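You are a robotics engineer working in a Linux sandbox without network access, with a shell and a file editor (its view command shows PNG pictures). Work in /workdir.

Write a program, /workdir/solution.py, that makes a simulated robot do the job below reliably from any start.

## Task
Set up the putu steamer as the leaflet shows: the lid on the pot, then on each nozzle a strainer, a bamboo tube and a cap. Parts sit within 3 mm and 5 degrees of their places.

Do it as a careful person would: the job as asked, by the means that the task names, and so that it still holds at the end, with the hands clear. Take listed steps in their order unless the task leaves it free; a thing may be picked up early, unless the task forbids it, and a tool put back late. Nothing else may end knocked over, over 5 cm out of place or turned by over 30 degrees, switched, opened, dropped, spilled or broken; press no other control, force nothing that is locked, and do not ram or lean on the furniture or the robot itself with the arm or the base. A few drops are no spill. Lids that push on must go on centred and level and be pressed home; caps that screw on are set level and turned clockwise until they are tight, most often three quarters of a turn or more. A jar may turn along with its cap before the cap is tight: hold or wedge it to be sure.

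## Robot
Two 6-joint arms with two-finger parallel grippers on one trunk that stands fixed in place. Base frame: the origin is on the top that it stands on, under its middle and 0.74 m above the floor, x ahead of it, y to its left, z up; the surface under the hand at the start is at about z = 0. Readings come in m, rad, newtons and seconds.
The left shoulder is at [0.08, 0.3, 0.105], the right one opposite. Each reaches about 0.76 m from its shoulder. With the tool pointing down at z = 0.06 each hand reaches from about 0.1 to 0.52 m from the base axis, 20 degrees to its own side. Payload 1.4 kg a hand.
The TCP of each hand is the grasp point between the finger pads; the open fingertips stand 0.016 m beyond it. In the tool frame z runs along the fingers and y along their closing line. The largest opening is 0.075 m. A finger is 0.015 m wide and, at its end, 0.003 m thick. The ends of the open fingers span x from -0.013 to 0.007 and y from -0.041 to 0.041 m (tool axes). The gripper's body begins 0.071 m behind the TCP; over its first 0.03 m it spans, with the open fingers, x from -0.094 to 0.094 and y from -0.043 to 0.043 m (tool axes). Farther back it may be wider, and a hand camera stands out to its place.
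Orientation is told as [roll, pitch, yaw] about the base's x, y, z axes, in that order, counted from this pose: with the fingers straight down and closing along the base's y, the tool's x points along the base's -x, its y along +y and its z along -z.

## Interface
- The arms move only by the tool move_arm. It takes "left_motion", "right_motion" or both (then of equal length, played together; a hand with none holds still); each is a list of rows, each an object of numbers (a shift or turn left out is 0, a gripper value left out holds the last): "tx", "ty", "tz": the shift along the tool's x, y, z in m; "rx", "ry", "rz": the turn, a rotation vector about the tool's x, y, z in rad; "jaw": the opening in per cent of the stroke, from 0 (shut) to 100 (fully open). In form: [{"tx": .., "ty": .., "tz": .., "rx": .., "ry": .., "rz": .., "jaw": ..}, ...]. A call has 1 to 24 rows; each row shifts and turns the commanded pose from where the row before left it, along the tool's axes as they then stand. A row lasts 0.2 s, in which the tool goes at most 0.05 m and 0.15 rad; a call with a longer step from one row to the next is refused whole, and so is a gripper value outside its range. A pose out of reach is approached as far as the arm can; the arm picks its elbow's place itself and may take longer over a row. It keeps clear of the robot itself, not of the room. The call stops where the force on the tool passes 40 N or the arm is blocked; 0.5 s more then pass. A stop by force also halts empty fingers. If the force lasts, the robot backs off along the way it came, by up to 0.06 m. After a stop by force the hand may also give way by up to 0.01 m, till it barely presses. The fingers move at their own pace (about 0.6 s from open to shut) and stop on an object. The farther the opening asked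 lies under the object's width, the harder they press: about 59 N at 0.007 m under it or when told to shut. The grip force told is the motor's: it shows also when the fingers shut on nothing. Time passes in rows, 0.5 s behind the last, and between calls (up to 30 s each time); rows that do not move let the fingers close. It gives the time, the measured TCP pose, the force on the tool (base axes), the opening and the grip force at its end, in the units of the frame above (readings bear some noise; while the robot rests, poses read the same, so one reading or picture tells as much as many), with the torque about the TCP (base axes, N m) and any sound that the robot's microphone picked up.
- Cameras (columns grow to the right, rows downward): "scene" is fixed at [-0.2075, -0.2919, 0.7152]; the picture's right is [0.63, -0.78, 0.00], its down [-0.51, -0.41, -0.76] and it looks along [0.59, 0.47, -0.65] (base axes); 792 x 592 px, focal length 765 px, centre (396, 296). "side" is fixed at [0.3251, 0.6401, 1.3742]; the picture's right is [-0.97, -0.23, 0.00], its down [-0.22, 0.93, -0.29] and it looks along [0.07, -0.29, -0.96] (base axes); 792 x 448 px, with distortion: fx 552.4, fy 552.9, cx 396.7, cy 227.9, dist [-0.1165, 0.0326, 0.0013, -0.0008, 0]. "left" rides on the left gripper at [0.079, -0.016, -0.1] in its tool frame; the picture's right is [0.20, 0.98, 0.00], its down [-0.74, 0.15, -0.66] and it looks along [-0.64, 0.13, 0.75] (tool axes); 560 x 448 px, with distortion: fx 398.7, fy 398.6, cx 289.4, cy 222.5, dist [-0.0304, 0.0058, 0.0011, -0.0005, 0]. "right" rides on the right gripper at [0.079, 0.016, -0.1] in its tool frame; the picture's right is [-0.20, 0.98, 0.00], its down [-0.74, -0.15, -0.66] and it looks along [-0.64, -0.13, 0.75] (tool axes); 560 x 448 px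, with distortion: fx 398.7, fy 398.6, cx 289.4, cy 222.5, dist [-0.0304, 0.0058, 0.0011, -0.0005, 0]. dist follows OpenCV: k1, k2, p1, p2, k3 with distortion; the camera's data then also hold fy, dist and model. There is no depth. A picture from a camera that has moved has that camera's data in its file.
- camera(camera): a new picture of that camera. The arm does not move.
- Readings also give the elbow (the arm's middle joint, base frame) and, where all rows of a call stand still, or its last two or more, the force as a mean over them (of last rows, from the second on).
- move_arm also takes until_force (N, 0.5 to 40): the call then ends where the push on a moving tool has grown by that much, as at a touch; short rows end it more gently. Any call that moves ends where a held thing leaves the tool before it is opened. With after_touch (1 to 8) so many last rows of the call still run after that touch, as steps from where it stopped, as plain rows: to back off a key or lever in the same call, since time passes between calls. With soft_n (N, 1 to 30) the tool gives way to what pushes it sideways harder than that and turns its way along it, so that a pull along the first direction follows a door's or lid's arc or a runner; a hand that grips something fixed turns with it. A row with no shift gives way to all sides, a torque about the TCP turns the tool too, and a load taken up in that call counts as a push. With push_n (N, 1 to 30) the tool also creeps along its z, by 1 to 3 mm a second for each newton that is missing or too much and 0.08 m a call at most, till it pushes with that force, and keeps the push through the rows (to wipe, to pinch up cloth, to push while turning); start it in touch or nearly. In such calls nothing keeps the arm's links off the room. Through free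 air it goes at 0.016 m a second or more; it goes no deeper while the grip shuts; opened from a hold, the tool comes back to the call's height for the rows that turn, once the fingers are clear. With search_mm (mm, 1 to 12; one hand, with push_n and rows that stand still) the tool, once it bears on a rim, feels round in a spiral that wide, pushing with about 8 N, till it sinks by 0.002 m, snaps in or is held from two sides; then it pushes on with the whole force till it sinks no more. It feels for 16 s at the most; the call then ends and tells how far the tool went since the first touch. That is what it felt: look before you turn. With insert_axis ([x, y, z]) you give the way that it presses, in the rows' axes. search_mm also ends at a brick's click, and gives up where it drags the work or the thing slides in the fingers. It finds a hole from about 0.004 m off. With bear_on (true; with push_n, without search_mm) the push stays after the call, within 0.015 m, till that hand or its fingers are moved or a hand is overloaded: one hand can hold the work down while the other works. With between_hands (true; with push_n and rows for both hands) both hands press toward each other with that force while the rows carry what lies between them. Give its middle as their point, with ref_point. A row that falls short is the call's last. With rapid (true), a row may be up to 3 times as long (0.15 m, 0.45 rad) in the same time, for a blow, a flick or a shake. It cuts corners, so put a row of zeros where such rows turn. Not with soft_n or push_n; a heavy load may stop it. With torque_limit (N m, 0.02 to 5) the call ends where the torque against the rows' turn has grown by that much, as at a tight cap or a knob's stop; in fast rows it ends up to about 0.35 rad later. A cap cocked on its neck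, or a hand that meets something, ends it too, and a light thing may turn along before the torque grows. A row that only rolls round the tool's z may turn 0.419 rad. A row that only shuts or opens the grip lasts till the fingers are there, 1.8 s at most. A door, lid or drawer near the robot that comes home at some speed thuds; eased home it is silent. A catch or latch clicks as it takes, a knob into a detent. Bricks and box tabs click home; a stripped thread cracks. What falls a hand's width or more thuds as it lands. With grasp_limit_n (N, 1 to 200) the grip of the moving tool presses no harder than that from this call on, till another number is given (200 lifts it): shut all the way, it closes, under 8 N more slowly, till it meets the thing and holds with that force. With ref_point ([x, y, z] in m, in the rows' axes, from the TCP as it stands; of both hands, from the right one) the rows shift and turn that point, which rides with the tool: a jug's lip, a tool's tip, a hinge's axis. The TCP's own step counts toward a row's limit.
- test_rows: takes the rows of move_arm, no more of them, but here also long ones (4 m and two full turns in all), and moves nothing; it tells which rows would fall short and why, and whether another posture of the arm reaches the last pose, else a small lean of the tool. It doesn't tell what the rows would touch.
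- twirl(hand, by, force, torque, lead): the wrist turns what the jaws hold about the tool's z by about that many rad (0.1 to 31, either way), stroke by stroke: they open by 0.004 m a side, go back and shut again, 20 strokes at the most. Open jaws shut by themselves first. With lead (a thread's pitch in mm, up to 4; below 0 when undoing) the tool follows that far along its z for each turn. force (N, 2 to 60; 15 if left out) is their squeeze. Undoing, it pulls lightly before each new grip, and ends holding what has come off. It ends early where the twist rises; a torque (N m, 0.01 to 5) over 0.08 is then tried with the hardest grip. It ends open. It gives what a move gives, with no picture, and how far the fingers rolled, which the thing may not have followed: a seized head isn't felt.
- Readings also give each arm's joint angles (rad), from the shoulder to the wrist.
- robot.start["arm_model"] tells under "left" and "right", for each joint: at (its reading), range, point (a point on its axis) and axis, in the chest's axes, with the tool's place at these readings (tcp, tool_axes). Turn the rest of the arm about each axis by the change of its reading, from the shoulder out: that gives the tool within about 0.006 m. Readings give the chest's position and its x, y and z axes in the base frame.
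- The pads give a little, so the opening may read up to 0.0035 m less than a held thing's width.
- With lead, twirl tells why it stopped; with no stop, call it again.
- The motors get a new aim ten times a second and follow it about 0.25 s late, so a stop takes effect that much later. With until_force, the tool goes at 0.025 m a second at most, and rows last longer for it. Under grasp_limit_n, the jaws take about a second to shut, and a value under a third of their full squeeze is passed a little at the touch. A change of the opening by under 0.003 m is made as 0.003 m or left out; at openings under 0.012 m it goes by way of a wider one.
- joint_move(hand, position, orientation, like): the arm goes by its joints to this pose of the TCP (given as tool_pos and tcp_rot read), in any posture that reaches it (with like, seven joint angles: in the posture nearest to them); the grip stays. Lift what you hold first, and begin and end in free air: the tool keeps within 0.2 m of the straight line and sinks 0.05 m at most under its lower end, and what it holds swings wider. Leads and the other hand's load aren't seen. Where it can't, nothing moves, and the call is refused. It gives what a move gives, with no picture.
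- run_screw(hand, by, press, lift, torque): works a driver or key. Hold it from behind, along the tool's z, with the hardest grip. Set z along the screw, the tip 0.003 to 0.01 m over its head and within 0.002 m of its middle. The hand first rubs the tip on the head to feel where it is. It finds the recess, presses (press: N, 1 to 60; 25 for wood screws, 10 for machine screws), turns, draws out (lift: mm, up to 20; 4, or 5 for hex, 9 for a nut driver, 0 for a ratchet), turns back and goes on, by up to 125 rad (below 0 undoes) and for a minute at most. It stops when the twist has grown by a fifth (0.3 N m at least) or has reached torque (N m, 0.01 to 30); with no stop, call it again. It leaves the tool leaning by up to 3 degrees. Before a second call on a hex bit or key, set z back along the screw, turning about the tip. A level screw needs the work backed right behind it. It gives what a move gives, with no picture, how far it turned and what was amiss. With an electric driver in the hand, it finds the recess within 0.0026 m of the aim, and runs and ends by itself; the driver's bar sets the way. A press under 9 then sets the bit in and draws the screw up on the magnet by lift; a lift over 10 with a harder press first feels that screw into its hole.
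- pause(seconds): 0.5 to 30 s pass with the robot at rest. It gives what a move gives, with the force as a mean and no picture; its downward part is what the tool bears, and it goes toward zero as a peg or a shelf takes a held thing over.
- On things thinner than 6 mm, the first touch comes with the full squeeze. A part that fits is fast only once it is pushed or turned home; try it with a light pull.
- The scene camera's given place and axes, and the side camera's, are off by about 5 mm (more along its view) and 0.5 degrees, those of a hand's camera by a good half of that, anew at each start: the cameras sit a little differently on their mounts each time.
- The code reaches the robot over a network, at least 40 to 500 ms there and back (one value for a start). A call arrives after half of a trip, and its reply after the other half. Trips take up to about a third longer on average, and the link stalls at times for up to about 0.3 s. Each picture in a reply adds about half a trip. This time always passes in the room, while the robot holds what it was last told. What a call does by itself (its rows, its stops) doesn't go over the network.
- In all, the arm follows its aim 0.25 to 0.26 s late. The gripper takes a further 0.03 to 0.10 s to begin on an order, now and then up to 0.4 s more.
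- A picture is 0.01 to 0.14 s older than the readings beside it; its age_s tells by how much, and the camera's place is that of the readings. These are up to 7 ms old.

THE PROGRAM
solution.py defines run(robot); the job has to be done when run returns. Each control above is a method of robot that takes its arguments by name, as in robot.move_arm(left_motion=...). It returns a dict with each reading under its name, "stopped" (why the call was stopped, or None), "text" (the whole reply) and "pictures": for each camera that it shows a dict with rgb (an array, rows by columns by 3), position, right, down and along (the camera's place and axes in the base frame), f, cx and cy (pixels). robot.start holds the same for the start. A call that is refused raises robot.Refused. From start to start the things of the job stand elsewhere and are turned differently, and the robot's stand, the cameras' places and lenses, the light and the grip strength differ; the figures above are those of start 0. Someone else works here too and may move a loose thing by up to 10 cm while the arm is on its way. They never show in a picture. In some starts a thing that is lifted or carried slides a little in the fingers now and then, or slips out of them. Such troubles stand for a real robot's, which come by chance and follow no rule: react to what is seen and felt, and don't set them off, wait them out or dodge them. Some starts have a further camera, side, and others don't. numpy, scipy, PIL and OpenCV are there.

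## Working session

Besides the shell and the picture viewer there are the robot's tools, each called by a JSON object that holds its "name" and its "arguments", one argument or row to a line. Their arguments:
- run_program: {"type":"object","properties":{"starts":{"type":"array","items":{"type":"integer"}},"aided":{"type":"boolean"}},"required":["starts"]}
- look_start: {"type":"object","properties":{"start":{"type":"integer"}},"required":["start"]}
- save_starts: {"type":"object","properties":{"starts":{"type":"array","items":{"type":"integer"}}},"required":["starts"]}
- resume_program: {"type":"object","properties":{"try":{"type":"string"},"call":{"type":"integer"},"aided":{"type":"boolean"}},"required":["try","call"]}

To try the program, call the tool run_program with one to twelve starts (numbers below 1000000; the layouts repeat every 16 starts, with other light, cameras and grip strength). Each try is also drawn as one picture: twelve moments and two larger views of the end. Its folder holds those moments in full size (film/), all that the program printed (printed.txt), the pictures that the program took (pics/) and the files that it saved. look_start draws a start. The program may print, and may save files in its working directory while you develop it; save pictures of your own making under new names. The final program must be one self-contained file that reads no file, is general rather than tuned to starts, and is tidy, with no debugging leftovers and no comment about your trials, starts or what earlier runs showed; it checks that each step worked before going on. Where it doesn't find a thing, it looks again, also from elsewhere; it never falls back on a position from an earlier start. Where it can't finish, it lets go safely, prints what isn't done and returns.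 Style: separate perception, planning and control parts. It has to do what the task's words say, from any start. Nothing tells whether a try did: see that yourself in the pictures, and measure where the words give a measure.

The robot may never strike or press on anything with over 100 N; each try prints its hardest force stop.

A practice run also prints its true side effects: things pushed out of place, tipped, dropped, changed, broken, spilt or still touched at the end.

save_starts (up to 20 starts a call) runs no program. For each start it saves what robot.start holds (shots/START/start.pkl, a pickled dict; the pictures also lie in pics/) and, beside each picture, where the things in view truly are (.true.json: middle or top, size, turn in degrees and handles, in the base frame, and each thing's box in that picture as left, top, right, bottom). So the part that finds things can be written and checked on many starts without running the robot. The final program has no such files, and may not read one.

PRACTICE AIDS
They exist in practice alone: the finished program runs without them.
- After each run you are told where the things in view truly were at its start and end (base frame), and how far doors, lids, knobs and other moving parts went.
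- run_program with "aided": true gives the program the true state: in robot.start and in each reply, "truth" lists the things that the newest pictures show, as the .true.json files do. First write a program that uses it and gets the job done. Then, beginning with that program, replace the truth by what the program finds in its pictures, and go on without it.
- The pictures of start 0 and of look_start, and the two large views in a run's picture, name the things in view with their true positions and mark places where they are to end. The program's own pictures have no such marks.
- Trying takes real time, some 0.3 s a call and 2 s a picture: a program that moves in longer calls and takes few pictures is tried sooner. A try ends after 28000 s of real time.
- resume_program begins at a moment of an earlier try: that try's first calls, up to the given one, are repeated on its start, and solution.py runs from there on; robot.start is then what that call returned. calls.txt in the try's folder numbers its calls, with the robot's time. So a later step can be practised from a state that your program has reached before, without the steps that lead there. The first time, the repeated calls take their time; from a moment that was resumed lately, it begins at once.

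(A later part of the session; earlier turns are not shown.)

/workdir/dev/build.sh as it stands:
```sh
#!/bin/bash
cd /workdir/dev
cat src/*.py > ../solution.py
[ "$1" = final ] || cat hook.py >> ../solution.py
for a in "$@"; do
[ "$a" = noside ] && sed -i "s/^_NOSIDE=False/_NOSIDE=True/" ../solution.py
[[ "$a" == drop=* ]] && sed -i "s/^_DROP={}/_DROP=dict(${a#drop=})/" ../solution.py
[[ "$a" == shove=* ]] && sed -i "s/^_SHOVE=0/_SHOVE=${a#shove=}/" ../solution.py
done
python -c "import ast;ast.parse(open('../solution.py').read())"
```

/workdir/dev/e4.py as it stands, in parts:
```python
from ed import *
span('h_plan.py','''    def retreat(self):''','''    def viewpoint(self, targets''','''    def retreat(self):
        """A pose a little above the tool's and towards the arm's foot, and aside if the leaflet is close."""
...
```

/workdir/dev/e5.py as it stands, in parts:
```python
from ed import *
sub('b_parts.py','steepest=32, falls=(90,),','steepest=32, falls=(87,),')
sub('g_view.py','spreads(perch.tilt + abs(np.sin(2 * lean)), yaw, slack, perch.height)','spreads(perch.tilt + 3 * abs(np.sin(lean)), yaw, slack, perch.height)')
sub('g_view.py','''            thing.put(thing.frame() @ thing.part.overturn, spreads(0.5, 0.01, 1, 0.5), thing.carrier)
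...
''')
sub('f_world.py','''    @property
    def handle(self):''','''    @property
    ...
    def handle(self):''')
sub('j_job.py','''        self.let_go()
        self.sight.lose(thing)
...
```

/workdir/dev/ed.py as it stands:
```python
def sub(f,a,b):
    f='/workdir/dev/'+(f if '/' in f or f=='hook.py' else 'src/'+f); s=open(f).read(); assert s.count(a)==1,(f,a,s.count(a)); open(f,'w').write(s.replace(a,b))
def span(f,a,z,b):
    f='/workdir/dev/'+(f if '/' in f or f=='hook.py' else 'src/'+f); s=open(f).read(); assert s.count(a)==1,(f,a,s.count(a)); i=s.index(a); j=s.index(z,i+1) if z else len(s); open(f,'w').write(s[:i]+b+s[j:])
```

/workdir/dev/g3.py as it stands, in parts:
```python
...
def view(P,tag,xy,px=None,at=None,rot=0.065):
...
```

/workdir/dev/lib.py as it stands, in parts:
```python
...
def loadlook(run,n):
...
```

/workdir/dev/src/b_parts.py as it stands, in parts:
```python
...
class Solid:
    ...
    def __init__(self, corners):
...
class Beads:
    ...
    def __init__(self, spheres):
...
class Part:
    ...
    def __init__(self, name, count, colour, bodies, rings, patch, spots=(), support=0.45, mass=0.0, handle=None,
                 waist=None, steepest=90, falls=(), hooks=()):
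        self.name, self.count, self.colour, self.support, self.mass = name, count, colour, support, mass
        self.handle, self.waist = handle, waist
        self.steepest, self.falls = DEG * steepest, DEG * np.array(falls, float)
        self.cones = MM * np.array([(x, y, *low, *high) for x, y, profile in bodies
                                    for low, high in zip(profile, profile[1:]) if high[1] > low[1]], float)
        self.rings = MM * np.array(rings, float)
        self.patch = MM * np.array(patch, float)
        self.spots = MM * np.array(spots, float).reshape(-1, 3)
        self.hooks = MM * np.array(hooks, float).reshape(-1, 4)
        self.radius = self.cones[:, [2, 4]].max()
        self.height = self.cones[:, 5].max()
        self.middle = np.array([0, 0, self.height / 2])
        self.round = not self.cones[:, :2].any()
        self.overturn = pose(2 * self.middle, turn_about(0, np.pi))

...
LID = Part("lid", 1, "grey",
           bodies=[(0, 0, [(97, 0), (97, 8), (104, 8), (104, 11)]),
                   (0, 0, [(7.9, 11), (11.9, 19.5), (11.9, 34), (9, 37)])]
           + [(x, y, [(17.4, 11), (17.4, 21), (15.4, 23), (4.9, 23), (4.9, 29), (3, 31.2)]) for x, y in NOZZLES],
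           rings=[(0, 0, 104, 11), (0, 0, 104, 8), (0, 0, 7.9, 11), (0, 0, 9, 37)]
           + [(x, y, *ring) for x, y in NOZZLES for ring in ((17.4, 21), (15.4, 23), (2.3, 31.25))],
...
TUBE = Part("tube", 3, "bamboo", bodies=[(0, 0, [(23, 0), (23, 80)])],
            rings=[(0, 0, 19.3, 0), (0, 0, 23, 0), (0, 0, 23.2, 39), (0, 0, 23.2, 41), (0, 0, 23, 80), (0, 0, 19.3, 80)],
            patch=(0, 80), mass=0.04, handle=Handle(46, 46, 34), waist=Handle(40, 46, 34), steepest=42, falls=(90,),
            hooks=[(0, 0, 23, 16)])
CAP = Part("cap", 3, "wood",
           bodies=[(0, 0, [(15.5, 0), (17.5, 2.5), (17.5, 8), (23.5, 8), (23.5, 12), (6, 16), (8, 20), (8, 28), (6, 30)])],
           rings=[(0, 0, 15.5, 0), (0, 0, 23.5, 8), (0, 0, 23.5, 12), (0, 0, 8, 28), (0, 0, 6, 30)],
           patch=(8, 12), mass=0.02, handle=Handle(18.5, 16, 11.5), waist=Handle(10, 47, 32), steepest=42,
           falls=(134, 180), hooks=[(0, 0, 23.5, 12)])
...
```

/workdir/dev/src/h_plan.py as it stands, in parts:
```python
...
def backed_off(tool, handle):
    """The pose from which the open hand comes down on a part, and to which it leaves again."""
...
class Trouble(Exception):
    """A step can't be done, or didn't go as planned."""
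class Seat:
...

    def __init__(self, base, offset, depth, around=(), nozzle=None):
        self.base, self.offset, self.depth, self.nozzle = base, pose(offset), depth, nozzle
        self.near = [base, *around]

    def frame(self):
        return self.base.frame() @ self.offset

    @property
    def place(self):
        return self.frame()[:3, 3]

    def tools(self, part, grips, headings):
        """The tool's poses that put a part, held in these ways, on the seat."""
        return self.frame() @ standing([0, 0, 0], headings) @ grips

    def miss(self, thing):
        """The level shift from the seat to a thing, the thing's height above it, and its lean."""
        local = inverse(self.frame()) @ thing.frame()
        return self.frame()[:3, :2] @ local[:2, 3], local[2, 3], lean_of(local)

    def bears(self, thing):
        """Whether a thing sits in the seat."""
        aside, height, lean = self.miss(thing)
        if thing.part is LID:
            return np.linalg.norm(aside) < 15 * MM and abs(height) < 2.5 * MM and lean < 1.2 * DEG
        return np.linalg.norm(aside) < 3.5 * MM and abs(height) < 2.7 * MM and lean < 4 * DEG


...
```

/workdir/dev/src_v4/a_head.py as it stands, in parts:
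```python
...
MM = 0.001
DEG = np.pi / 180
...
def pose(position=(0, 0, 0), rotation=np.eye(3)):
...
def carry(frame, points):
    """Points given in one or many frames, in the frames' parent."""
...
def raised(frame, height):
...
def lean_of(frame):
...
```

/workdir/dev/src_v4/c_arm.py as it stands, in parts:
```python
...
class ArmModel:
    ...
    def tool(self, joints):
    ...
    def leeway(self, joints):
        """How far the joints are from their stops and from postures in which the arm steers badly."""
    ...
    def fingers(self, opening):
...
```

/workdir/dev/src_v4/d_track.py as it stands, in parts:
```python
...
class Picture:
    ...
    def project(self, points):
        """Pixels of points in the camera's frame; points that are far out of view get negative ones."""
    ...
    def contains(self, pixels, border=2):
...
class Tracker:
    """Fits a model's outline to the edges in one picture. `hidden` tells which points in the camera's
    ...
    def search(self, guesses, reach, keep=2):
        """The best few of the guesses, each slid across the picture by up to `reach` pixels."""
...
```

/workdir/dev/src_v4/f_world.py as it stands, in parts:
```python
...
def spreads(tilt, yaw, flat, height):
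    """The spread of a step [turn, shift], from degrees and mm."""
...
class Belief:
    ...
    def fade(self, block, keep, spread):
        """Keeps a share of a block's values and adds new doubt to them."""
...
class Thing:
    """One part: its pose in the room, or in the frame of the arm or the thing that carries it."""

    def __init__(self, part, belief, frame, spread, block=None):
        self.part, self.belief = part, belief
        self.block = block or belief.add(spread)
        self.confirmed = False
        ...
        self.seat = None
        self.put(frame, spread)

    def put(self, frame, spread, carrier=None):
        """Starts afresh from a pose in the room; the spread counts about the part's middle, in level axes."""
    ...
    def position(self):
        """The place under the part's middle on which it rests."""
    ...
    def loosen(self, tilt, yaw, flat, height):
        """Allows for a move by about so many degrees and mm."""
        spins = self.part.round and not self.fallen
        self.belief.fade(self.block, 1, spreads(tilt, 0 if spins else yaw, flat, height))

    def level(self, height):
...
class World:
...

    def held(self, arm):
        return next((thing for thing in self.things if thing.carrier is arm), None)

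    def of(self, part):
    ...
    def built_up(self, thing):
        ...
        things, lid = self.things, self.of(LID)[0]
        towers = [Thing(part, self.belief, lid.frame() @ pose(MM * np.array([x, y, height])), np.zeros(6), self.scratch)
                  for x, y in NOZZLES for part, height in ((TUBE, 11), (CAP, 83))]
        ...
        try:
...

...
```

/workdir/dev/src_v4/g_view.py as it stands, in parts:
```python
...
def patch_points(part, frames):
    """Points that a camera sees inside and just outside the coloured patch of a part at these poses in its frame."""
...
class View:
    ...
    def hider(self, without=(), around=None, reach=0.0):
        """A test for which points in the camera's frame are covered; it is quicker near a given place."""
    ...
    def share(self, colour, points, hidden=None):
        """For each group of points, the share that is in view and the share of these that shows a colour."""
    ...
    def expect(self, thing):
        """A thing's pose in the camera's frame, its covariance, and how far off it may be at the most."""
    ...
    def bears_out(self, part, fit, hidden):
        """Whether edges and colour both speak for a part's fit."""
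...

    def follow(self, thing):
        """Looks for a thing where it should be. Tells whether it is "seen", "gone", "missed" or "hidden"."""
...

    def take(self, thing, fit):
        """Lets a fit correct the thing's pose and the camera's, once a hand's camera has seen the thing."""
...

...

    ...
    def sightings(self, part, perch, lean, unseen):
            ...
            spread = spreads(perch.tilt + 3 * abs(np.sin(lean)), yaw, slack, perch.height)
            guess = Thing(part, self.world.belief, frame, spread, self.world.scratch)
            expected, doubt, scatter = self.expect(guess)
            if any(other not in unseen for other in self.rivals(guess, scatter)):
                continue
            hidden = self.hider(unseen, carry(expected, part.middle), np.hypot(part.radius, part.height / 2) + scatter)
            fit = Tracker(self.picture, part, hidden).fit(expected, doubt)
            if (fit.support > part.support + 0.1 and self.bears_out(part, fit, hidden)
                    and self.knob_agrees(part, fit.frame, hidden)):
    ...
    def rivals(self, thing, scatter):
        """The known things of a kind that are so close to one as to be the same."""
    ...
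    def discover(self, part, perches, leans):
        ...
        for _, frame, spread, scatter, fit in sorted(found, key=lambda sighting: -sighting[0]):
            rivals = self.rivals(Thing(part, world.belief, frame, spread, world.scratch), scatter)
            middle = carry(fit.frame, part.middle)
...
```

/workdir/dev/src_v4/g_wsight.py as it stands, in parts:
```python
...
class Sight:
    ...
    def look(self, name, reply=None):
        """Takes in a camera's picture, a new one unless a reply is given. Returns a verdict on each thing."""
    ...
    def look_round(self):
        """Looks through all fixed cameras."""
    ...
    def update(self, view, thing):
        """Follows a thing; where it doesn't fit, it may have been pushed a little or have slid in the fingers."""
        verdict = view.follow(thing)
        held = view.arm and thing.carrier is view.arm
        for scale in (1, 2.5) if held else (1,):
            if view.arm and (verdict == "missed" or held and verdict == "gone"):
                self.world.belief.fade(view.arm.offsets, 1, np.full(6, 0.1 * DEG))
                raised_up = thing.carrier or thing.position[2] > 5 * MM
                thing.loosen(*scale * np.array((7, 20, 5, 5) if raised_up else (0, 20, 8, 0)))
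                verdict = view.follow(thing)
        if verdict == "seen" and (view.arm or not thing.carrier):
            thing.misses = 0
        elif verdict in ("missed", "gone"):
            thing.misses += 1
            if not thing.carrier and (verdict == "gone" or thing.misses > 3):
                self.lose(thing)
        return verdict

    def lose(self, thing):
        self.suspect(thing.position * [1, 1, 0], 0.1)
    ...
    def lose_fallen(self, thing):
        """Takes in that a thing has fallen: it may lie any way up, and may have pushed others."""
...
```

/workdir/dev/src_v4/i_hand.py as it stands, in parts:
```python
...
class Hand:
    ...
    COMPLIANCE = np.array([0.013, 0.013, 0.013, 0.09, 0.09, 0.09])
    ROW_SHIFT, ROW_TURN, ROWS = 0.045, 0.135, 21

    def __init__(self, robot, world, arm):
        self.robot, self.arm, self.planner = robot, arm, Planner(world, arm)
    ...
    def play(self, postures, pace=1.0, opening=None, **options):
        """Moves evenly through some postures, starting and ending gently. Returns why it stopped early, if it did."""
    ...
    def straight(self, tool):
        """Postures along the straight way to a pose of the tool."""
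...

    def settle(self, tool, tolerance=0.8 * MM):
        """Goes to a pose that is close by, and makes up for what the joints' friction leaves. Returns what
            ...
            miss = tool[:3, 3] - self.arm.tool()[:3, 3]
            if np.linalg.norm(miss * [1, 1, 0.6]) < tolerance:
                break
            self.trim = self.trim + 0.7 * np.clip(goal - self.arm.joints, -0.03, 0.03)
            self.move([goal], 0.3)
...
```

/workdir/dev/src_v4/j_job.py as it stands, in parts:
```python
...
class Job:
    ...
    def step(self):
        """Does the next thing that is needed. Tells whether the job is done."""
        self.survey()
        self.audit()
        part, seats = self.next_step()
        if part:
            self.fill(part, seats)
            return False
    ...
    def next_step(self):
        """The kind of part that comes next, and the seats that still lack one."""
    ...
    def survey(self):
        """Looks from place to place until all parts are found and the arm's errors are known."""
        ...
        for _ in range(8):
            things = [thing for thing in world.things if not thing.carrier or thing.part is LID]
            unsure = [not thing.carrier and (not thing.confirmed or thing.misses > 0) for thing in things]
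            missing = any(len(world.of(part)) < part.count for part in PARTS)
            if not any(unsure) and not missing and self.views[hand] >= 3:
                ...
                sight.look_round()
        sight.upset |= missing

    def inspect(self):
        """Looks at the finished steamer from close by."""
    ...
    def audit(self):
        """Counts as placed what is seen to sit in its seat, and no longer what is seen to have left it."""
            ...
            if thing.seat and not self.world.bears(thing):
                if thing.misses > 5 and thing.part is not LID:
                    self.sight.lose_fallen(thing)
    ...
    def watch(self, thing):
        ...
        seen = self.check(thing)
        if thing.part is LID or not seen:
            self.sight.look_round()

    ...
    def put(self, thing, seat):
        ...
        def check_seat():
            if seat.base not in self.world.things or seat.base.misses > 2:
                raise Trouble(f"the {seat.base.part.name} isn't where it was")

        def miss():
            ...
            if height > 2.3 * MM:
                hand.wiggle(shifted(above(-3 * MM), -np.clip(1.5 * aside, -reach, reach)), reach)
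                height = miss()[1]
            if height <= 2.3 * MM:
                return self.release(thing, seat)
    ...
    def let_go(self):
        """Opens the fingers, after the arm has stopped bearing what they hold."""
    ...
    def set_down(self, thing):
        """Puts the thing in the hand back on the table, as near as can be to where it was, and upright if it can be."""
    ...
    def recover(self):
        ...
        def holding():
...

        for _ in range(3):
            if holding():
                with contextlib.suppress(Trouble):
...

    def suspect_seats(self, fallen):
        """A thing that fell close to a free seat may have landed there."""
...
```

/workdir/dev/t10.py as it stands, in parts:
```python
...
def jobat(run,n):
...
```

```bash
cd /workdir/dev; python - <<'E'
from ed import *
# things
sub('f_world.py','''    def __init__(self, part, belief, frame, spread, block=None):''','''    def __init__(self, part, belief, frame, spread, block=None, carrier=None):''')
sub('f_world.py','''        self.put(frame, spread)

    def put(''','''        self.put(frame, spread, carrier)

    def put(''')
sub('f_world.py','''    @property
    def handle(self):''','''    @property
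    def spins(self):
        """Whether a turn about the upright makes no difference to it."""
        return self.part.round and not self.fallen

    @property
    def on_pot(self):
        return self.part is LID and self.seat is not None

    @property
    def handle(self):''')
sub('f_world.py','''        spins = self.part.round and not self.fallen
        self.belief.fade(self.block, 1, spreads(tilt, 0 if spins else yaw, flat, height))
''','''        self.belief.fade(self.block, 1, spreads(tilt, 0 if self.spins else yaw, flat, height))
''')
sub('f_world.py','''    def held(self, arm):''','''    def jolt(self, size):
        """Allows for a push on the steamer by about so many mm."""
        for lid in self.of(LID):
            if lid.on_pot:
                lid.carrier.loosen(0, 0, size, 0)
                lid.loosen(0, 0.6 * size, 0, 0)

    def held(self, arm):''')
# view
span('g_view.py','    def follow(self','    def take(self','''    def fit_near(self, thing, without):
        """The best fit close to where a thing should be, and the test for what may cover it there."""
        part = thing.part
        expected, doubt, scatter = self.expect(thing)
        hidden = self.hider(without, carry(expected, part.middle), part.size + scatter)
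        return Tracker(self.picture, part, hidden).fit(expected, doubt), hidden

    def follow(self, thing):
        """Looks for a thing where it should be. Tells whether it is "seen", "gone", "missed" or "hidden"."""
        part = thing.part
        expected, doubt, scatter = self.expect(thing)
        middle = carry(expected, part.middle)
        twins = [np.linalg.norm(other.position - thing.position) for other in self.world.of(part) if other is not thing]
        if (middle[2] < 0.02 or not self.picture.contains(self.picture.project(middle), -150)
                or scatter > max(0.7 * min(twins, default=1.0), part.radius)):
            return "hidden"
        hidden = self.hider([thing], middle, part.size + scatter)
        in_view, coloured = self.share(part.colour, patch_points(part, expected)[0], hidden)
        outline_tells = not self.arm and thing.confirmed and not thing.carrier
        if in_view < 0.15 and not outline_tells:
            return "hidden"
        fit = Tracker(self.picture, part, hidden).fit(expected, doubt)
        sure = thing.confirmed or fit.support > part.support + 0.1
        if self.bears_out(part, fit, hidden) and sure and self.take(thing, fit):
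            return "seen"
        if thing.on_pot:
            return "missed" if fit.count >= 60 and (fit.support < part.support or in_view > 0.5) else "hidden"
        if (outline_tells and fit.count >= 60 and fit.support < 0.2
                or in_view > 0.5 and coloured < 0.15 and scatter < 1.2 * part.radius):
            return "gone"
        return "missed" if in_view > 0.75 and middle[2] < 0.45 else "hidden"

    def allow_for_slide(self, thing):
        """Where a held thing fits badly, looks for it farther down in the fingers."""
        first = self.fit_near(thing, [thing])[0]
        if first.support > 0.6:
            return
        spread = spreads(2, 0.01 if thing.spins else 5, 2, 3)
        frames = raised(thing.frame(), -np.arange(0, thing.handle.rise, 6 * MM))
        fits = [self.fit_near(self.world.guess(thing.part, frame, spread, thing.carrier), [thing])[0] for frame in frames]
        best = np.argmax([fit.merit for fit in fits])
        if fits[best].support > max(0.55, first.support + 0.1):
            thing.put(frames[best], spread, thing.carrier)

''')
sub('g_view.py','''            guess = Thing(part, self.world.belief, frame, spread, self.world.scratch)
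            expected, doubt, scatter = self.expect(guess)
''','''            guess = self.world.guess(part, frame, spread)
            scatter = self.expect(guess)[2]
''')
sub('g_view.py','''            hidden = self.hider(unseen, carry(expected, part.middle), np.hypot(part.radius, part.height / 2) + scatter)
            fit = Tracker(self.picture, part, hidden).fit(expected, doubt)
''','''            fit, hidden = self.fit_near(guess, unseen)
''')
sub('g_view.py','self.rivals(Thing(part, world.belief, frame, spread, world.scratch), scatter)','self.rivals(world.guess(part, frame, spread), scatter)')
sub('f_world.py','''    def bears(self, thing):
        """Whether anything''','''    def guess(self, part, frame, spread, carrier=None):
        """A thing that is only supposed, till the next guess."""
        return Thing(part, self.belief, frame, spread, self.scratch, carrier)

    def bears(self, thing):
        """Whether anything''')
sub('f_world.py','Thing(part, self.belief, lid.frame() @ pose(MM * np.array([x, y, height])), np.zeros(6), self.scratch)','self.guess(part, lid.frame() @ pose(MM * np.array([x, y, height])), np.zeros(6))')
sub('b_parts.py','''        self.round = not''','''        self.size = np.hypot(self.radius, self.height / 2)
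        self.round = not''')
span('g_wsight.py','        verdict = view.follow(thing)\n        held =','        elif verdict in ("missed", "gone"):','''        held = view.arm and thing.carrier is view.arm
        if held:
            view.allow_for_slide(thing)
        verdict = view.follow(thing)
        if thing.on_pot and verdict == "missed":
            self.world.jolt(6)
            verdict = "seen" if view.follow(thing) == "seen" else "missed"
        for scale in (1, 2.5) if held else () if thing.on_pot else (1,):
            if view.arm and (verdict == "missed" or held and verdict == "gone"):
                self.world.belief.fade(view.arm.offsets, 1, np.full(6, 0.1 * DEG))
                raised_up = thing.carrier or thing.position[2] > 5 * MM
                thing.loosen(*scale * np.array((7, 20, 5, 5) if raised_up else (0, 20, 8, 0)))
                verdict = view.follow(thing)
        if verdict == "seen" and (view.arm or not thing.carrier or thing.on_pot):
            thing.misses = 0
''')
sub('j_job.py','''        if thing.part is LID or not seen:
''','''        if thing.part is LID or not seen or any(lid.misses for lid in self.world.of(LID)):
''')
sub('h_plan.py','np.linalg.norm(aside) < 3.5 * MM and abs(height) < 2.7','np.linalg.norm(aside) < 5 * MM and abs(height) < 2.7')
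E
./build.sh
cat > t17.py <<'E'
# replay whole looks with the present Sight
from t10 import *
def errs(w,truth):
    out=[]
    for th in w.things:
        c=carry(th.frame(),th.part.middle); T=[t for t in truth if NAME.get(t['name']) is th.part]
        if T and (th.carrier and th.part is not CAP or th.part is LID):
            t=min(T,key=lambda t:np.linalg.norm(c-t['centre'])); out.append((th,np.rint((c-t['centre'])*1e3).astype(int)))
    return out
for a in sys.argv[1:]:
    run,n=a.split(':'); d=loadlook(run,n); j=jobat(run,n); t0=time.time()
    r=j.sight.look(d['name'],{'pictures':{d['name']:d['data']}})
    print(a,d['name'],f'{time.time()-t0:.1f}s',*[f"{th.part.name[:3]}{'*' if isinstance(th.carrier,Arm) else ''}:{r.get(th)}{e}L{lean_of(th.frame())/DEG:.0f}" for th,e in errs(j.world,d['truth']) if r.get(th)!='hidden'])
E
python t17.py 019.105:{18,21,22} 020.31:{75,101,102,103,104,105,106,107,108} 020.24:{64,147} 020.27:{65,66,70,71,72,82,90}
```

```text
019.105:18 left 0.6s lid*:seen[  9 -10  -2]L2
019.105:21 left 2.4s lid*:seen[ 8 -6  0]L1
019.105:22 left 2.7s lid*:seen[ 10 -10  -2]L0
020.31:75 left 1.9s tub*:seen[11  4  0]L4
020.31:101 left 0.4s tub*:seen[12  3  1]L0
020.31:102 left 2.0s tub:seen[10  3  0]L0 tub*:seen[10  3 -1]L3 tub:seen[10  4  0]L0
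020.31:103 left 2.4s tub*:seen[11  4  3]L5 tub:seen[10  4  0]L0
020.31:104 left 0.2s
020.31:105 scene 1.2s tub:seen[10  4  0]L0 str:gone[-11  25   6]L0 lid:seen[10  4  0]L0 tub:seen[10  4  0]L0
020.31:106 side 0.6s str:gone[-22  30   6]L0
020.31:107 left 2.3s tub:seen[10  4  0]L0 str:gone[-12  25   6]L0 lid:seen[10  4  0]L0 tub:seen[9 4 0]L0
020.31:108 scene 0.4s
020.24:64 left 2.8s tub*:missed[10 -9 25]L3
020.24:147 right 0.7s lid:missed[-5 -4  0]L0
020.27:65 scene 1.2s str:seen[ 4 -1  0]L0 str:seen[3 0 0]L0 lid:seen[ 5  0 -1]L0
020.27:66 side 0.6s str:seen[3 2 0]L0 str:gone[ 2 30  7]L0 str:seen[3 0 0]L0 lid:seen[ 3  1 -1]L0
020.27:70 scene 0.9s
020.27:71 side 1.1s str:seen[3 2 0]L0 str:gone[ 2 30  7]L0 str:seen[ 3 -1  0]L0 lid:seen[ 3  0 -1]L0
020.27:72 left 1.5s str:gone[ 5 28  7]L0 lid:seen[ 5 -2 -1]L0
020.27:82 left 1.4s str:seen[ 3 -3  0]L0 str:seen[ 2 -3  0]L0 lid:seen[ 4 -3 -1]L0
020.27:90 left 1.1s lid:seen[ 4 -2  0]L0 str*:seen[ 1 -1  1]L1
```

```bash
cd /workdir/dev; python - <<'E'
from ed import *
sub('i_hand.py','''            if np.linalg.norm(miss * [1, 1, 0.6]) < tolerance:
                break
''','''            if not tolerance < np.linalg.norm(miss * [1, 1, 0.6]) < self.BLOCKED:
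                break
''')
sub('i_hand.py','''    ROW_SHIFT, ROW_TURN, ROWS = 0.045, 0.135, 21
''','''    ROW_SHIFT, ROW_TURN, ROWS = 0.045, 0.135, 21
    BLOCKED = 11 * MM  # friction alone doesn't leave the tool as far off as this
''')
sub('i_hand.py','''    def settle(self''','''    def venture(self, tool, pace, **options):
        """Goes straight towards a pose, as far as the arm reaches and nothing stops it."""
        way = self.straight(tool)
        with contextlib.suppress(Trouble):
            self.play([self.arm.joints, *way[np.cumprod(self.arm.model.leeway(way) > 0) > 0]], pace, **options)

    def settle(self''')
span('j_job.py','        for _ in range(3):\n            if holding():','    def suspect_seats','''        self.world.jolt(2)
        for _ in range(3):
            if holding():
                hand.venture(raised(arm.tool(), (30 if thing.position[2] > 0.05 else 15) * MM), 0.2)
                self.sight.look(arm.side)
            if holding():
                with contextlib.suppress(Trouble):
                    return self.set_down(thing)
        if holding():
            hand.venture(raised(arm.tool(), -thing.position[2]), 0.2, until_force=5)
        if thing and thing is self.world.held(arm):
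            self.sight.lose_fallen(thing)
            with contextlib.suppress(Trouble):
                self.let_go()
            self.suspect_seats(thing)
        for other in self.world.things:
            if other.carrier and not other.seat:
                other.put(other.frame(), spreads(3, 3, 3, 3))
        if arm.tool()[2, 3] < 0.21:
            hand.venture(backed_off(arm.tool(), TUBE.handle), 0.3)
        self.sight.look(arm.side)
        self.sight.look_round()

''')
sub('j_job.py','''-np.clip(1.5 * aside, -reach, reach)), reach)
''','''-np.clip(1.5 * aside, -reach, reach)), reach)
                self.world.jolt(0.5)
''')
E
./build.sh; python vl.py 430 3 020.24:{63,64,65}:all; sed -n '176,200p' ../runs/020_start24/log.txt | cut -c1-160;  grep -h "^    c" ../runs/01[5-9]_*/log.txt | grep " m[45] " | python -c "
import sys,re,numpy as np
v=[np.linalg.norm(np.array(list(map(float,m.group(1).split())))*[1,1,.6]) for l in sys.stdin for m in [re.search(r'err\[(.*?)\]',l)] if m]
print(len(v),np.percentile(v,[50,90,99,99.9,100]))"
```

```text
      miss [3.0 -0.1 37.5] lean 0.3
    c136 231s l m5 at[428.6 201.7 165.4] t25 err[1.1 -0.0 -2.6] F[-0 0 -0] gap44.8 
    c137 232s l m4 at[428.4 201.6 166.2] t25 err[0.9 -0.1 -1.8] F[0 0 -0] gap44.8 
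INJECTED DROP tube
    c139 235s l m4 at[427.5 201.8 169.4] t25 err F[-0 -0 0] gap44.5 the held thing left the tool (test)
TROUBLE the held thing left the tool (test)
recover (cpu 38)
    c140 237s l m6 at[425.8 201.9 185.8] t26 err[-1.7 0.1 1.4] F[-1 1 -1] gap44.5 
set_down tube[0.432 0.201 0.125] (cpu 38)
lay tube[0.432 0.201 0.125] spot[0.53 0.14 -0.00]L0 (cpu 38)
    c141 238s l j0 at[426.1 201.5 186.2] t26 err F[3 0 1] gap44.5 
    c142 242s l m17 at[529.9 145.7 91.3] t28 err[8.1 1.1 16.0] F[-1 0 1] gap44.5 
  #64 left c143 0.9s tub*:MISSED0.18 tub*:MISSED0.25 tub*:MISSED0.40
    c144 246s l m7 at[535.8 143.6 88.7] t30 err[14.1 -0.9 23.7] F[1 1 4] gap44.5 
    c145 248s l m6 at[527.8 142.1 63.2] t26 err[6.1 -2.7 -2.4] F[7 -2 2] gap43.7 
    c146 250s l m4 at[527.0 141.3 62.6] t26 err[5.2 -3.5 -3.1] F[2 0 -0] gap43.7 
    c147 251s l m4 at[526.6 142.1 63.9] t26 err[4.8 -2.7 -1.8] F[1 -1 -1] gap43.7 
    c148 252s l m4 at[525.8 142.4 66.9] t26 err[4.0 -2.3 1.2] F[4 -2 0] gap43.7 
    c149 255s l m7 at[525.7 142.5 65.2] t26 err[3.9 -2.2 6.5] F[4 -1 2] gap43.7 
    c150 256s l m1 at[505.2 149.5 55.5] t21 err[-17.7 5.0 -5.9] F[0 -0 -0] gap57.8 
    c151 258s l m11 at[475.5 158.4 97.6] t16 err[-20.0 6.7 -12.7] F[1 -0 -2] gap57.8 
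  #65 left c152 0.5s str:MISSED0.34 str:MISSED0.48
  #66 scene c153 0.4s lid:0.91[-6 -2 -0] tub:0.86[-6 -0 -0] cap:0.58[-7 -2 0] cap:0.76[-8 -3 -0] str:0.89[-6 -2 0] str:0.83[-6 -2 0]
  #67 side c154 0.2s lid:0.86[-6 -2 -0] tub:0.58[-7 -0 -0] tub:0.64x25[-8 -1 1] cap:0.58[-7 -1 -0] cap:0.76[-7 -2 0] cap:0.57[-8 -3 -0]
    c155 264s l m12 at[306.7 37.6 152.4] t9 err[1.0 -0.6 -2.1] F[0 0 -1] gap74.5 
1717 [1.22784364 2.53059677 3.93908138 5.01112749 6.29622109]
```

View /workdir/v/a.png

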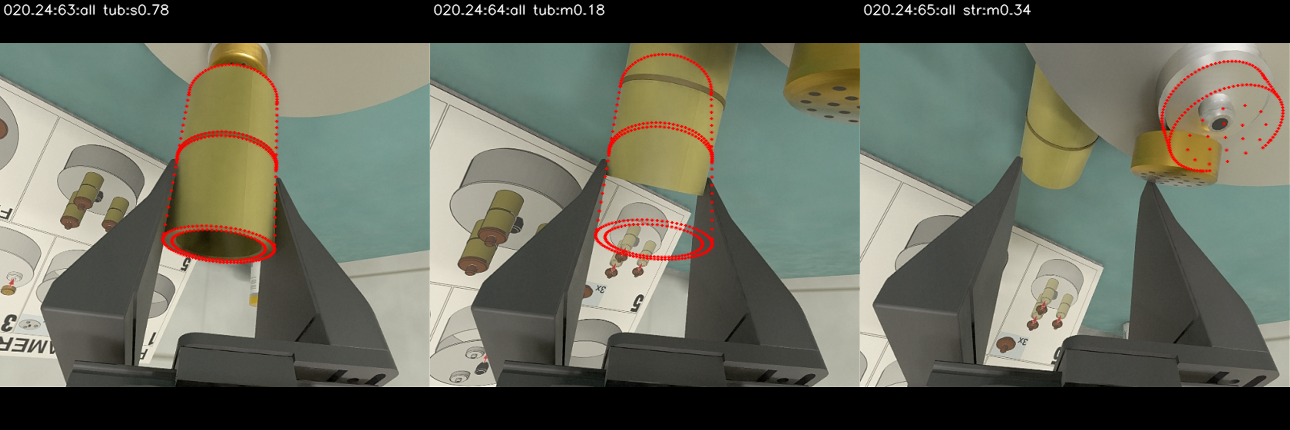

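```bash
cd /workdir/runs; for f in 01[5-8]_*/log.txt 019_start10[35]/log.txt 020_start{20,29,30}/log.txt; do echo $f $(grep -o "^  #[0-9]* [a-z]* \| [a-z]*:\(MISSED\|GONE\)[0-9.sx]*" $f | awk '/#/{h=$1 substr($2,1,2);next}{printf "%s:%s ",h,$1}' | cut -c1-420); done
```

```text
016_start21/log.txt
016_start65/log.txt #6le:pot:MISSED0.77x60 #44ri:str:MISSED0.00 #44ri:str:MISSED0.00 #125sc:cap:GONE0.22 #126si:str:GONE0.65
016_start73/log.txt
016_start74/log.txt
017_start81/log.txt #122le:tub:GONE0.02
017_start83/log.txt #17sc:lid:GONE0.07
017_start85/log.txt #13le:str:GONE0.14 #15sc:pot:GONE0.03
017_start86/log.txt
017_start90/log.txt
017_start92/log.txt
018_start101/log.txt
018_start106/log.txt
018_start108/log.txt #50le:cap:MISSED0.42 #50le:cap:MISSED0.43 #51le:cap:GONE0.10
018_start96/log.txt
018_start97/log.txt
018_start98/log.txt
019_start103/log.txt #36le:str:GONE0.77
019_start105/log.txt #56le:cap:GONE0.09
020_start20/log.txt #101le:tub:GONE0.04
020_start29/log.txt
020_start30/log.txt
```

```bash
cd /workdir/dev; python - <<'E'
from ed import *
sub('j_job.py','''            things = [thing for thing in world.things if not thing.carrier or thing.part is LID]
            unsure = [not thing.carrier and (not thing.confirmed or thing.misses > 0) for thing in things]
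''','''            self.audit()
            things = [thing for thing in world.things if not world.bears(thing) or thing.part is LID]
            unsure = [not thing.confirmed or thing.misses > 0 for thing in things]
''')
sub('j_job.py','if thing.misses > 5 and thing.part is not LID:','if thing.misses > 3 and thing.part is not LID:')
sub('j_job.py','''            if seat.base not in self.world.things or seat.base.misses > 2:
                raise Trouble(f"the {seat.base.part.name} isn't where it was")
''','''            for other in seat.near:
                if other not in self.world.things or other.misses > 2:
                    raise Trouble(f"the {other.part.name} isn't where it was")
''')
sub('j_job.py','''        self.survey()
        self.audit()
        part, seats = self.next_step()
        if part:''','''        self.survey()
        part, seats = self.next_step()
        if part:''')
sub('j_job.py','''        sight.upset |= missing
''','''        sight.upset |= missing
        self.audit()
''')
E
grep -n "switch_to" src/*.py; sed -n '95,200p' ../runs/020_start29/log.txt | grep -v "^    c" | cut -c1-220; sed -n '200,345p' ../runs/020_start29/log.txt | grep -v "^    c" | grep -v "scene\|side" | cut -c1-200
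```

```text
src/j_job.py:117:                self.switch_to(hand)
src/j_job.py:296:    def switch_to(self, hand):
src/j_job.py:303:        self.switch_to(plan.hand)
  #41 side c75 0.2s lid:0.85[8 2 -1] tub:0.76[7 1 -0] tub:0.73[8 1 -0] cap:0.78[7 3 0] cap:0.84[8 3 0] str:0.82[6 3 -1]
take strainer[0.437 0.405 0.000] (cpu 26)
  #42 left c78 0.1s str:0.77[7 3 0]t180
TROUBLE the planned grip on the strainer doesn't fit any more
recover (cpu 26)
  #43 left c80 0.1s str:0.86[7 3 0]t180
  #44 scene c81 0.3s lid:0.76[7 2 -1] tub:0.78[6 2 0] cap:0.63[7 1 0] cap:0.64[8 2 0] str:0.89[6 2 -1] str:0.87[7 3 0]t180
  #45 side c82 0.2s lid:0.84[7 2 -1] tub:0.79[6 2 0] tub:0.76[6 1 -0] tub:0.69[7 1 -0] cap:0.84[7 2 0] cap:0.86[8 2 0] str:0.87[6 2 -1]
fill strainer (cpu 27)
  #46 scene c83 0.2s lid:0.75[7 2 -1] tub:0.79[6 2 0] cap:0.69[7 1 0] cap:0.61[7 2 0] str:0.89[6 2 -1] str:0.82[7 3 0]t180
  #47 side c84 0.2s lid:0.84[7 2 -1] tub:0.81[6 2 0] tub:0.74[6 1 -0] tub:0.70[7 1 -0] cap:0.82[7 2 0] cap:0.84[7 2 0] str:0.87[6 2 -1]
take strainer[0.523 0.585 -0.000] (cpu 29)
  #48 left c86 0.2s str:0.90s19[6 2 -1]
  #49 left c89 0.2s str:0.83s19[6 2 -1]
  #50 left c95 0.2s str*:0.66s19[6 1 0]
put strainer[0.523 0.584 0.021] seat1 (cpu 30)
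  #51 left c98 0.2s lid:0.65[7 2 -1] str*:0.62s19[6 2 1]
      miss [0.5 0.6 22.6] lean 0.3
  #52 left c104 0.3s lid:0.76[7 2 -1] str*:0.60s19[6 2 0]
      miss [0.4 0.2 11.0] lean 0.4
  #53 left c106 0.3s lid:0.73[7 2 -1] str*:0.65s19[6 2 -0]
      miss [-0.4 -0.5 0.7] lean 0.2
release strainer[0.444 0.196 0.090] seat1 (cpu 31)
  #54 left c109 0.3s lid:0.72[7 2 -1] str:0.79s19[6 2 -0]
      miss [-0.2 -0.5 0.8] lean 0.1
fill strainer (cpu 31)
  #55 scene c110 0.3s lid:0.87[7 2 -1] tub:0.78[6 2 0] tub:0.81[6 1 -0] tub:0.77[7 0 -0] cap:0.63[7 1 0] str:0.92[6 1 -1] str:0.87[7 3 0]t180
  #56 side c111 0.2s tub:0.82[6 2 0] tub:0.74[7 1 -0] tub:0.72[8 1 -0] cap:0.84[7 2 0] cap:0.86[8 2 0] str:1.00[6 2 -1] str:0.85[7 3 -0]t180
take strainer[0.377 0.374 -0.000] (cpu 33)
  #57 left c113 0.3s tub:0.73[6 2 0] str:0.86s19x17[6 2 -0] str:0.87[7 3 -1]t180
  #58 left c116 0.3s tub:0.76[6 2 -0] str:0.69s19[6 2 -0] str:0.81[7 3 -1]t180
  #59 left c122 0.3s tub:0.69[6 2 -0] str*:0.69s19[6 2 1]t1
put strainer[0.378 0.372 0.023] seat0 (cpu 34)
  #60 left c125 0.2s lid:0.66[8 2 -1] str:0.82s12[7 2 -0] str*:0.77s19[7 2 0]t1
      miss [1.3 -0.3 25.1] lean 0.5
  #61 left c129 0.3s lid:0.71[8 2 -1] str:0.86[7 2 -0] str*:0.65s19[6 2 1]
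      miss [0.0 -0.3 12.5] lean 0.2
  #62 left c131 0.3s lid:0.71[8 2 -1] str:0.89[7 2 -0] str*:0.67s19[7 2 0]
      miss [-0.5 -0.5 1.0] lean 0.2
release strainer[0.401 0.098 0.091] seat0 (cpu 35)
  #63 left c134 0.3s lid:0.68[8 2 -1] str:0.82s14[7 2 -0] str:0.86s19[7 2 0]
      miss [-0.3 -0.5 0.9] lean 0.4
fill strainer (cpu 36)
  #64 scene c135 0.3s lid:0.82[8 2 -1] tub:0.82[6 2 -0] tub:0.81[7 1 -0] tub:0.77[8 1 -0] cap:0.63[7 1 0] cap:0.63[7 3 0] cap:0.66[8 3 0] str:0.87[7 2 -0] str:0.91[7 3 -1]t180
  #65 side c136 0.3s lid:0.84[8 2 -1] tub:0.73[6 2 -0] tub:0.87[7 1 -0] tub:0.75[8 1 -0] cap:0.81[7 3 0] cap:0.82[8 3 0] str:0.86[7 2 -0] str:0.85[7 3 -1]t180
take strainer[0.437 0.405 -0.001] (cpu 37)
  #66 left c138 0.2s str:0.82[7 3 -1]t180
  #67 left c141 0.1s str:0.63[7 3 -1]t180
  #68 left c146 0.2s str*:0.63x31[1 -3 -1]t180
lay strainer[0.430 0.401 0.020] spot[0.42 0.38 0.00]L88 (cpu 38)
  #69 left c150 0.2s tub:HIDDEN0.62 str*:0.66[11 6 6]t92
  #70 left c155 0.2s tub:HIDDEN0.68 str:0.84[7 5 9]t83
  #71 scene c156 0.4s lid:0.83[8 2 -1] tub:0.79[7 1 -0] tub:0.77[8 1 -0] cap:0.70[7 1 0] cap:0.65[8 2 0] cap:0.63[8 2 0] str:0.89[7 2 -0] str:0.92[8 2 -0]
  #72 side c157 0.3s lid:0.87[8 2 -1] tub:0.92[7 2 -0] tub:0.74[7 1 -0] tub:0.71[8 1 -0] cap:0.80[7 1 0] cap:0.86[8 2 0] cap:0.86[8 2 0] str:0.74[7 2 -0] str:0.73[8 2 -0]
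INJECTED SHOVE
INJECTED SHOVE
rake strainer[0.413 0.385 0.008] (cpu 41)
  #73 left c161 0.1s str:0.64x30[6 3 6]t83
  #74 left c163 0.2s str:0.68x22[6 3 6]t83
  #77 left c171 0.3s lid:0.75[8 2 -1] tub:0.80[7 2 0] str:0.90s19[8 2 -0]
  #80 left c175 0.6s tub:0.78[7 2 -0] NEW:str[0.42 0.36 0.00]L89[6 4 0]t83 DEL:str[0.42 0.35 0.00]
INJECTED SHOVE
rake strainer[0.415 0.357 0.000] (cpu 51)
  #81 left c178 0.1s str:0.54[6 4 0]t83
  #82 left c180 0.2s str:0.50[6 4 0]t83
  #85 left c189 0.4s tub:0.83[7 2 0] NEW:str[0.42 0.33 -0.00]L85[6 2 0]t83
INJECTED SHOVE
rake strainer[0.421 0.326 -0.000] (cpu 58)
  #88 left c194 0.1s str:0.60[7 2 0]t83
  #89 left c196 0.1s str:0.59[7 2 0]t83
  #92 left c204 0.6s lid:0.70[8 2 -1] tub:0.73[7 2 0] str:0.84[8 2 -0] NEW:str[0.43 0.30 -0.00]L83[7 5 0]t90
fill strainer (cpu 64)
take strainer[0.435 0.299 -0.000] (cpu 65)
  #97 left c211 0.2s str:0.68[8 2 -0] str:0.46[7 4 0]t90
TROUBLE the planned grip on the strainer doesn't fit any more
recover (cpu 65)
  #98 left c213 0.2s lid:0.80[8 2 -1] str:0.60[8 2 -0] str:HIDDEN0.57
fill strainer (cpu 66)
turning_plan strainer[0.434 0.298 -0.001] (cpu 66)
rake strainer[0.434 0.298 -0.001] (cpu 69)
  #103 left c221 0.2s str:HIDDEN0.66x41
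  #104 left c223 0.2s str:HIDDEN0.71x44
  #107 left c231 0.5s lid:0.75[9 2 -1] tub:0.81[7 2 0] str:0.79[8 2 -1] NEW:str[0.40 0.31 -0.00]L83[7 2 0]t83
fill strainer (cpu 76)
turning_plan strainer[0.403 0.315 -0.001] (cpu 76)
take strainer[0.403 0.315 -0.001] (cpu 91)
  #112 left c238 0.2s lid:HIDDEN0.84 str:0.76[7 2 0]t83
  #113 left c241 0.1s str:0.77[7 2 0]t83
  #114 left c246 0.3s lid:0.79[9 2 -1] str*:0.77[7 3 1]t80
lay strainer[0.402 0.315 0.020] spot[0.38 0.45 0.00]L83 (cpu 92)
  #115 left c248 0.2s tub:0.77[7 2 0] str*:0.81[6 3 1]t83
  #116 left c254 0.3s tub:0.79[7 2 0] str:0.84[6 4 1]t90
fill strainer (cpu 93)
take strainer[0.384 0.447 0.001] (cpu 94)
  #121 left c260 0.2s tub:0.72[7 2 0] str:0.77x33[7 2 0]t90
TROUBLE the planned grip on the strainer doesn't fit any more
recover (cpu 95)
  #122 left c262 0.2s tub:0.71[7 2 0] str:0.83x15[7 2 0]t90
fill strainer (cpu 96)
take strainer[0.385 0.445 0.000] (cpu 98)
  #127 left c270 0.2s tub:0.76[7 2 0] str:0.65[7 2 0]t90
  #128 left c273 0.2s tub:0.69[7 2 0] str:0.57[7 2 1]t90
  #129 left c278 0.2s tub:0.71[7 2 0] str*:0.73x39[4 1 6]t90
lay strainer[0.381 0.444 0.027] spot[0.38 0.45 0.00]L13 (cpu 99)
```

```bash
cd /workdir/dev; ./build.sh drop=tube=1; python t9.py 1 10
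```

```text
1 RAKEllid[ 0.729 -0.06 ] tilt54 lee0.50 rlidt55 lstrt30 lstrt35>[0.48 0.03] lstrt15 RAKElstr[0.758 0.181] tilt54 lee0.32 lstrt50>[0.58 0.19] lstrt25 ltubt25 ltubt25 ltubt25 lcapt30 lcapt30 lcapt25 28.3s
10 llidt55 lstrt25 lstrt25 lstrt35>[0.54 0.1 ] lstrt20 lcapt40>[ 0.32 -0.16] ltubt30 ltubt35 ltubt25 lcapt35 lcapt35 lcapt25 18.2s
```

{"name": "run_program", "arguments": {
  "starts": [27,31,24,105],
  "aided": true
}}

```text
start 27: the program ran to its end; ended at 687 s after 251 calls; force stops 0; side effects: none; picture: runs/021_start27/film.png
truly, at the start (base frame, m): putu pot middle [0.338, 0.129, 0.038], turned -135.0 degrees; nozzle lid middle [0.588, 0.252, 0.019], turned -138.0 degrees; brass strainer middle [0.138, 0.199, 0.007], turned 21.0 degrees; bamboo tube middle [0.28, 0.291, 0.04], turned -35.0 degrees; wooden cap middle [0.305, -0.153, 0.015], turned 67.0 degrees; brass strainer middle [0.3, 0.397, 0.007], turned -16.0 degrees; bamboo tube middle [0.249, -0.041, 0.04], turned 157.0 degrees; wooden cap middle [0.085, 0.114, 0.015], turned -33.0 degrees; brass strainer middle [0.473, 0.409, 0.007], turned -39.0 degrees; bamboo tube middle [0.419, -0.029, 0.04], turned -169.0 degrees; wooden cap middle [0.13, -0.102, 0.015], turned 152.0 degrees; steamer leaflet middle [0.548, -0.144, 0.133], turned -133.0 degrees
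truly, at the end (base frame, m): putu pot middle [0.338, 0.129, 0.038], turned -135.0 degrees; nozzle lid middle [0.588, 0.252, 0.019], turned -138.0 degrees; brass strainer middle [0.138, 0.199, 0.007], turned 21.0 degrees; bamboo tube middle [0.28, 0.291, 0.04], turned -35.0 degrees; wooden cap middle [0.305, -0.153, 0.015], turned 67.0 degrees; brass strainer middle [0.3, 0.397, 0.007], turned -16.0 degrees; bamboo tube middle [0.249, -0.041, 0.04], turned 157.0 degrees; wooden cap middle [0.085, 0.114, 0.015], turned -33.0 degrees; brass strainer middle [0.473, 0.409, 0.007], turned -39.0 degrees; bamboo tube middle [0.419, -0.029, 0.04], turned -169.0 degrees; wooden cap middle [0.13, -0.102, 0.015], turned 152.0 degrees; steamer leaflet middle [0.548, -0.144, 0.133], turned -133.0 degrees
Setback: no lid is found
Setback: no lid is found
Setback: no lid is found
Setback: no lid is found
Setback: no lid is found
Setback: no lid is found
Setback: no lid is found
Setback: no lid is found
Setback: no lid is found
Setback: no lid is found
Not in place: the lid, 3 of 3 strainers, 3 of 3 tubes, 3 of 3 caps.

start 31: the program ran to its end; ended at 587 s after 328 calls; force stops 0; side effects: none; picture: runs/021_start31/film.png
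truly, at the start (base frame, m): putu pot middle [0.287, 0.344, 0.038], turned -141.0 degrees; nozzle lid middle [0.662, 0.433, 0.019], turned -130.0 degrees; brass strainer middle [0.33, 0.582, 0.007], turned 103.0 degrees; bamboo tube middle [0.57, 0.269, 0.04], turned 170.0 degrees; wooden cap middle [0.397, 0.49, 0.015], turned 61.0 degrees; brass strainer middle [0.474, 0.403, 0.007], turned 27.0 degrees; bamboo tube middle [0.348, 0.172, 0.04], turned -165.0 degrees; wooden cap middle [0.136, 0.04, 0.015], turned -44.0 degrees; brass strainer middle [0.425, 0.617, 0.007], turned 174.0 degrees; bamboo tube middle [0.283, -0.046, 0.04], turned -176.0 degrees; wooden cap middle [0.149, 0.189, 0.015], turned 113.0 degrees; steamer leaflet middle [0.644, 0.031, 0.133], turned -130.0 degrees
truly, at the end (base frame, m): putu pot middle [0.287, 0.344, 0.038], turned -141.0 degrees; nozzle lid middle [0.288, 0.343, 0.086], turned -162.0 degrees; bamboo tube middle [0.308, 0.284, 0.118], turned 165.0 degrees; wooden cap middle [0.308, 0.284, 0.165], turned 73.0 degrees; bamboo tube middle [0.331, 0.389, 0.118], turned -134.0 degrees; wooden cap middle [0.332, 0.389, 0.165], turned 40.0 degrees; bamboo tube middle [0.228, 0.357, 0.118], turned -92.0 degrees; wooden cap middle [0.228, 0.358, 0.165], turned -128.0 degrees
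Setback: the held thing left the tool (test)
The steamer is set up.

start 24: the program ran to its end; ended at 494 s after 275 calls; force stops 0; side effects: none; picture: runs/021_start24/film.png
truly, at the start (base frame, m): putu pot middle [0.389, 0.238, 0.038], turned 46.0 degrees; nozzle lid middle [0.646, 0.315, 0.019], turned -128.0 degrees; brass strainer middle [0.265, 0.098, 0.007], turned 18.0 degrees; bamboo tube middle [0.179, 0.024, 0.04], turned 54.0 degrees; wooden cap middle [0.257, -0.025, 0.015], turned 170.0 degrees; brass strainer middle [0.424, 0.442, 0.007], turned -101.0 degrees; bamboo tube middle [0.534, 0.146, 0.04], turned 22.0 degrees; wooden cap middle [0.411, -0.058, 0.015], turned -26.0 degrees; brass strainer middle [0.47, 0.372, 0.007], turned -148.0 degrees; bamboo tube middle [0.063, 0.085, 0.04], turned -127.0 degrees; wooden cap middle [0.43, 0.051, 0.015], turned 170.0 degrees; steamer leaflet middle [0.683, -0.032, 0.133], turned -135.0 degrees
truly, at the end (base frame, m): putu pot middle [0.389, 0.238, 0.038], turned 46.0 degrees; nozzle lid middle [0.388, 0.238, 0.086], turned -126.0 degrees; bamboo tube middle [0.396, 0.3, 0.118], turned 112.0 degrees; wooden cap middle [0.44, 0.202, 0.165], turned -141.0 degrees; bamboo tube middle [0.439, 0.202, 0.118], turned 17.0 degrees; wooden cap middle [0.396, 0.3, 0.165], turned 19.0 degrees; bamboo tube middle [0.332, 0.213, 0.118], turned -25.0 degrees; wooden cap middle [0.333, 0.213, 0.165], turned -166.0 degrees
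Setback: the held thing left the tool (test)
The steamer is set up.

start 105: the program ran to its end; ended at 653 s after 356 calls; force stops 0; side effects: none; picture: runs/021_start105/film.png
truly, at the start (base frame, m): putu pot middle [0.274, 0.24, 0.038], turned -27.0 degrees; nozzle lid middle [0.662, 0.334, 0.019], turned -126.0 degrees; brass strainer middle [0.381, 0.379, 0.007], turned 23.0 degrees; bamboo tube middle [0.564, 0.177, 0.04], turned 138.0 degrees; wooden cap middle [0.46, 0.407, 0.015], turned -68.0 degrees; brass strainer middle [0.625, 0.572, 0.007], turned 115.0 degrees; bamboo tube middle [0.342, -0.029, 0.04], turned 72.0 degrees; wooden cap middle [0.197, 0.062, 0.015], turned -115.0 degrees; brass strainer middle [0.486, 0.564, 0.007], turned -80.0 degrees; bamboo tube middle [0.296, -0.091, 0.04], turned -71.0 degrees; wooden cap middle [0.162, -0.137, 0.015], turned 166.0 degrees; steamer leaflet middle [0.589, -0.117, 0.133], turned -127.0 degrees
truly, at the end (base frame, m): putu pot middle [0.274, 0.24, 0.038], turned -27.0 degrees; nozzle lid middle [0.273, 0.24, 0.086], turned -173.0 degrees; bamboo tube middle [0.216, 0.263, 0.118], turned -116.0 degrees; wooden cap middle [0.217, 0.263, 0.165], turned -80.0 degrees; bamboo tube middle [0.322, 0.278, 0.118], turned 145.0 degrees; wooden cap middle [0.323, 0.278, 0.165], turned -66.0 degrees; bamboo tube middle [0.28, 0.178, 0.118], turned -47.0 degrees; wooden cap middle [0.281, 0.177, 0.165], turned -157.0 degrees; steamer leaflet middle [0.589, -0.117, 0.133], turned -127.0 degrees
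Setback: the held thing left the tool (test)
The steamer is set up.
```

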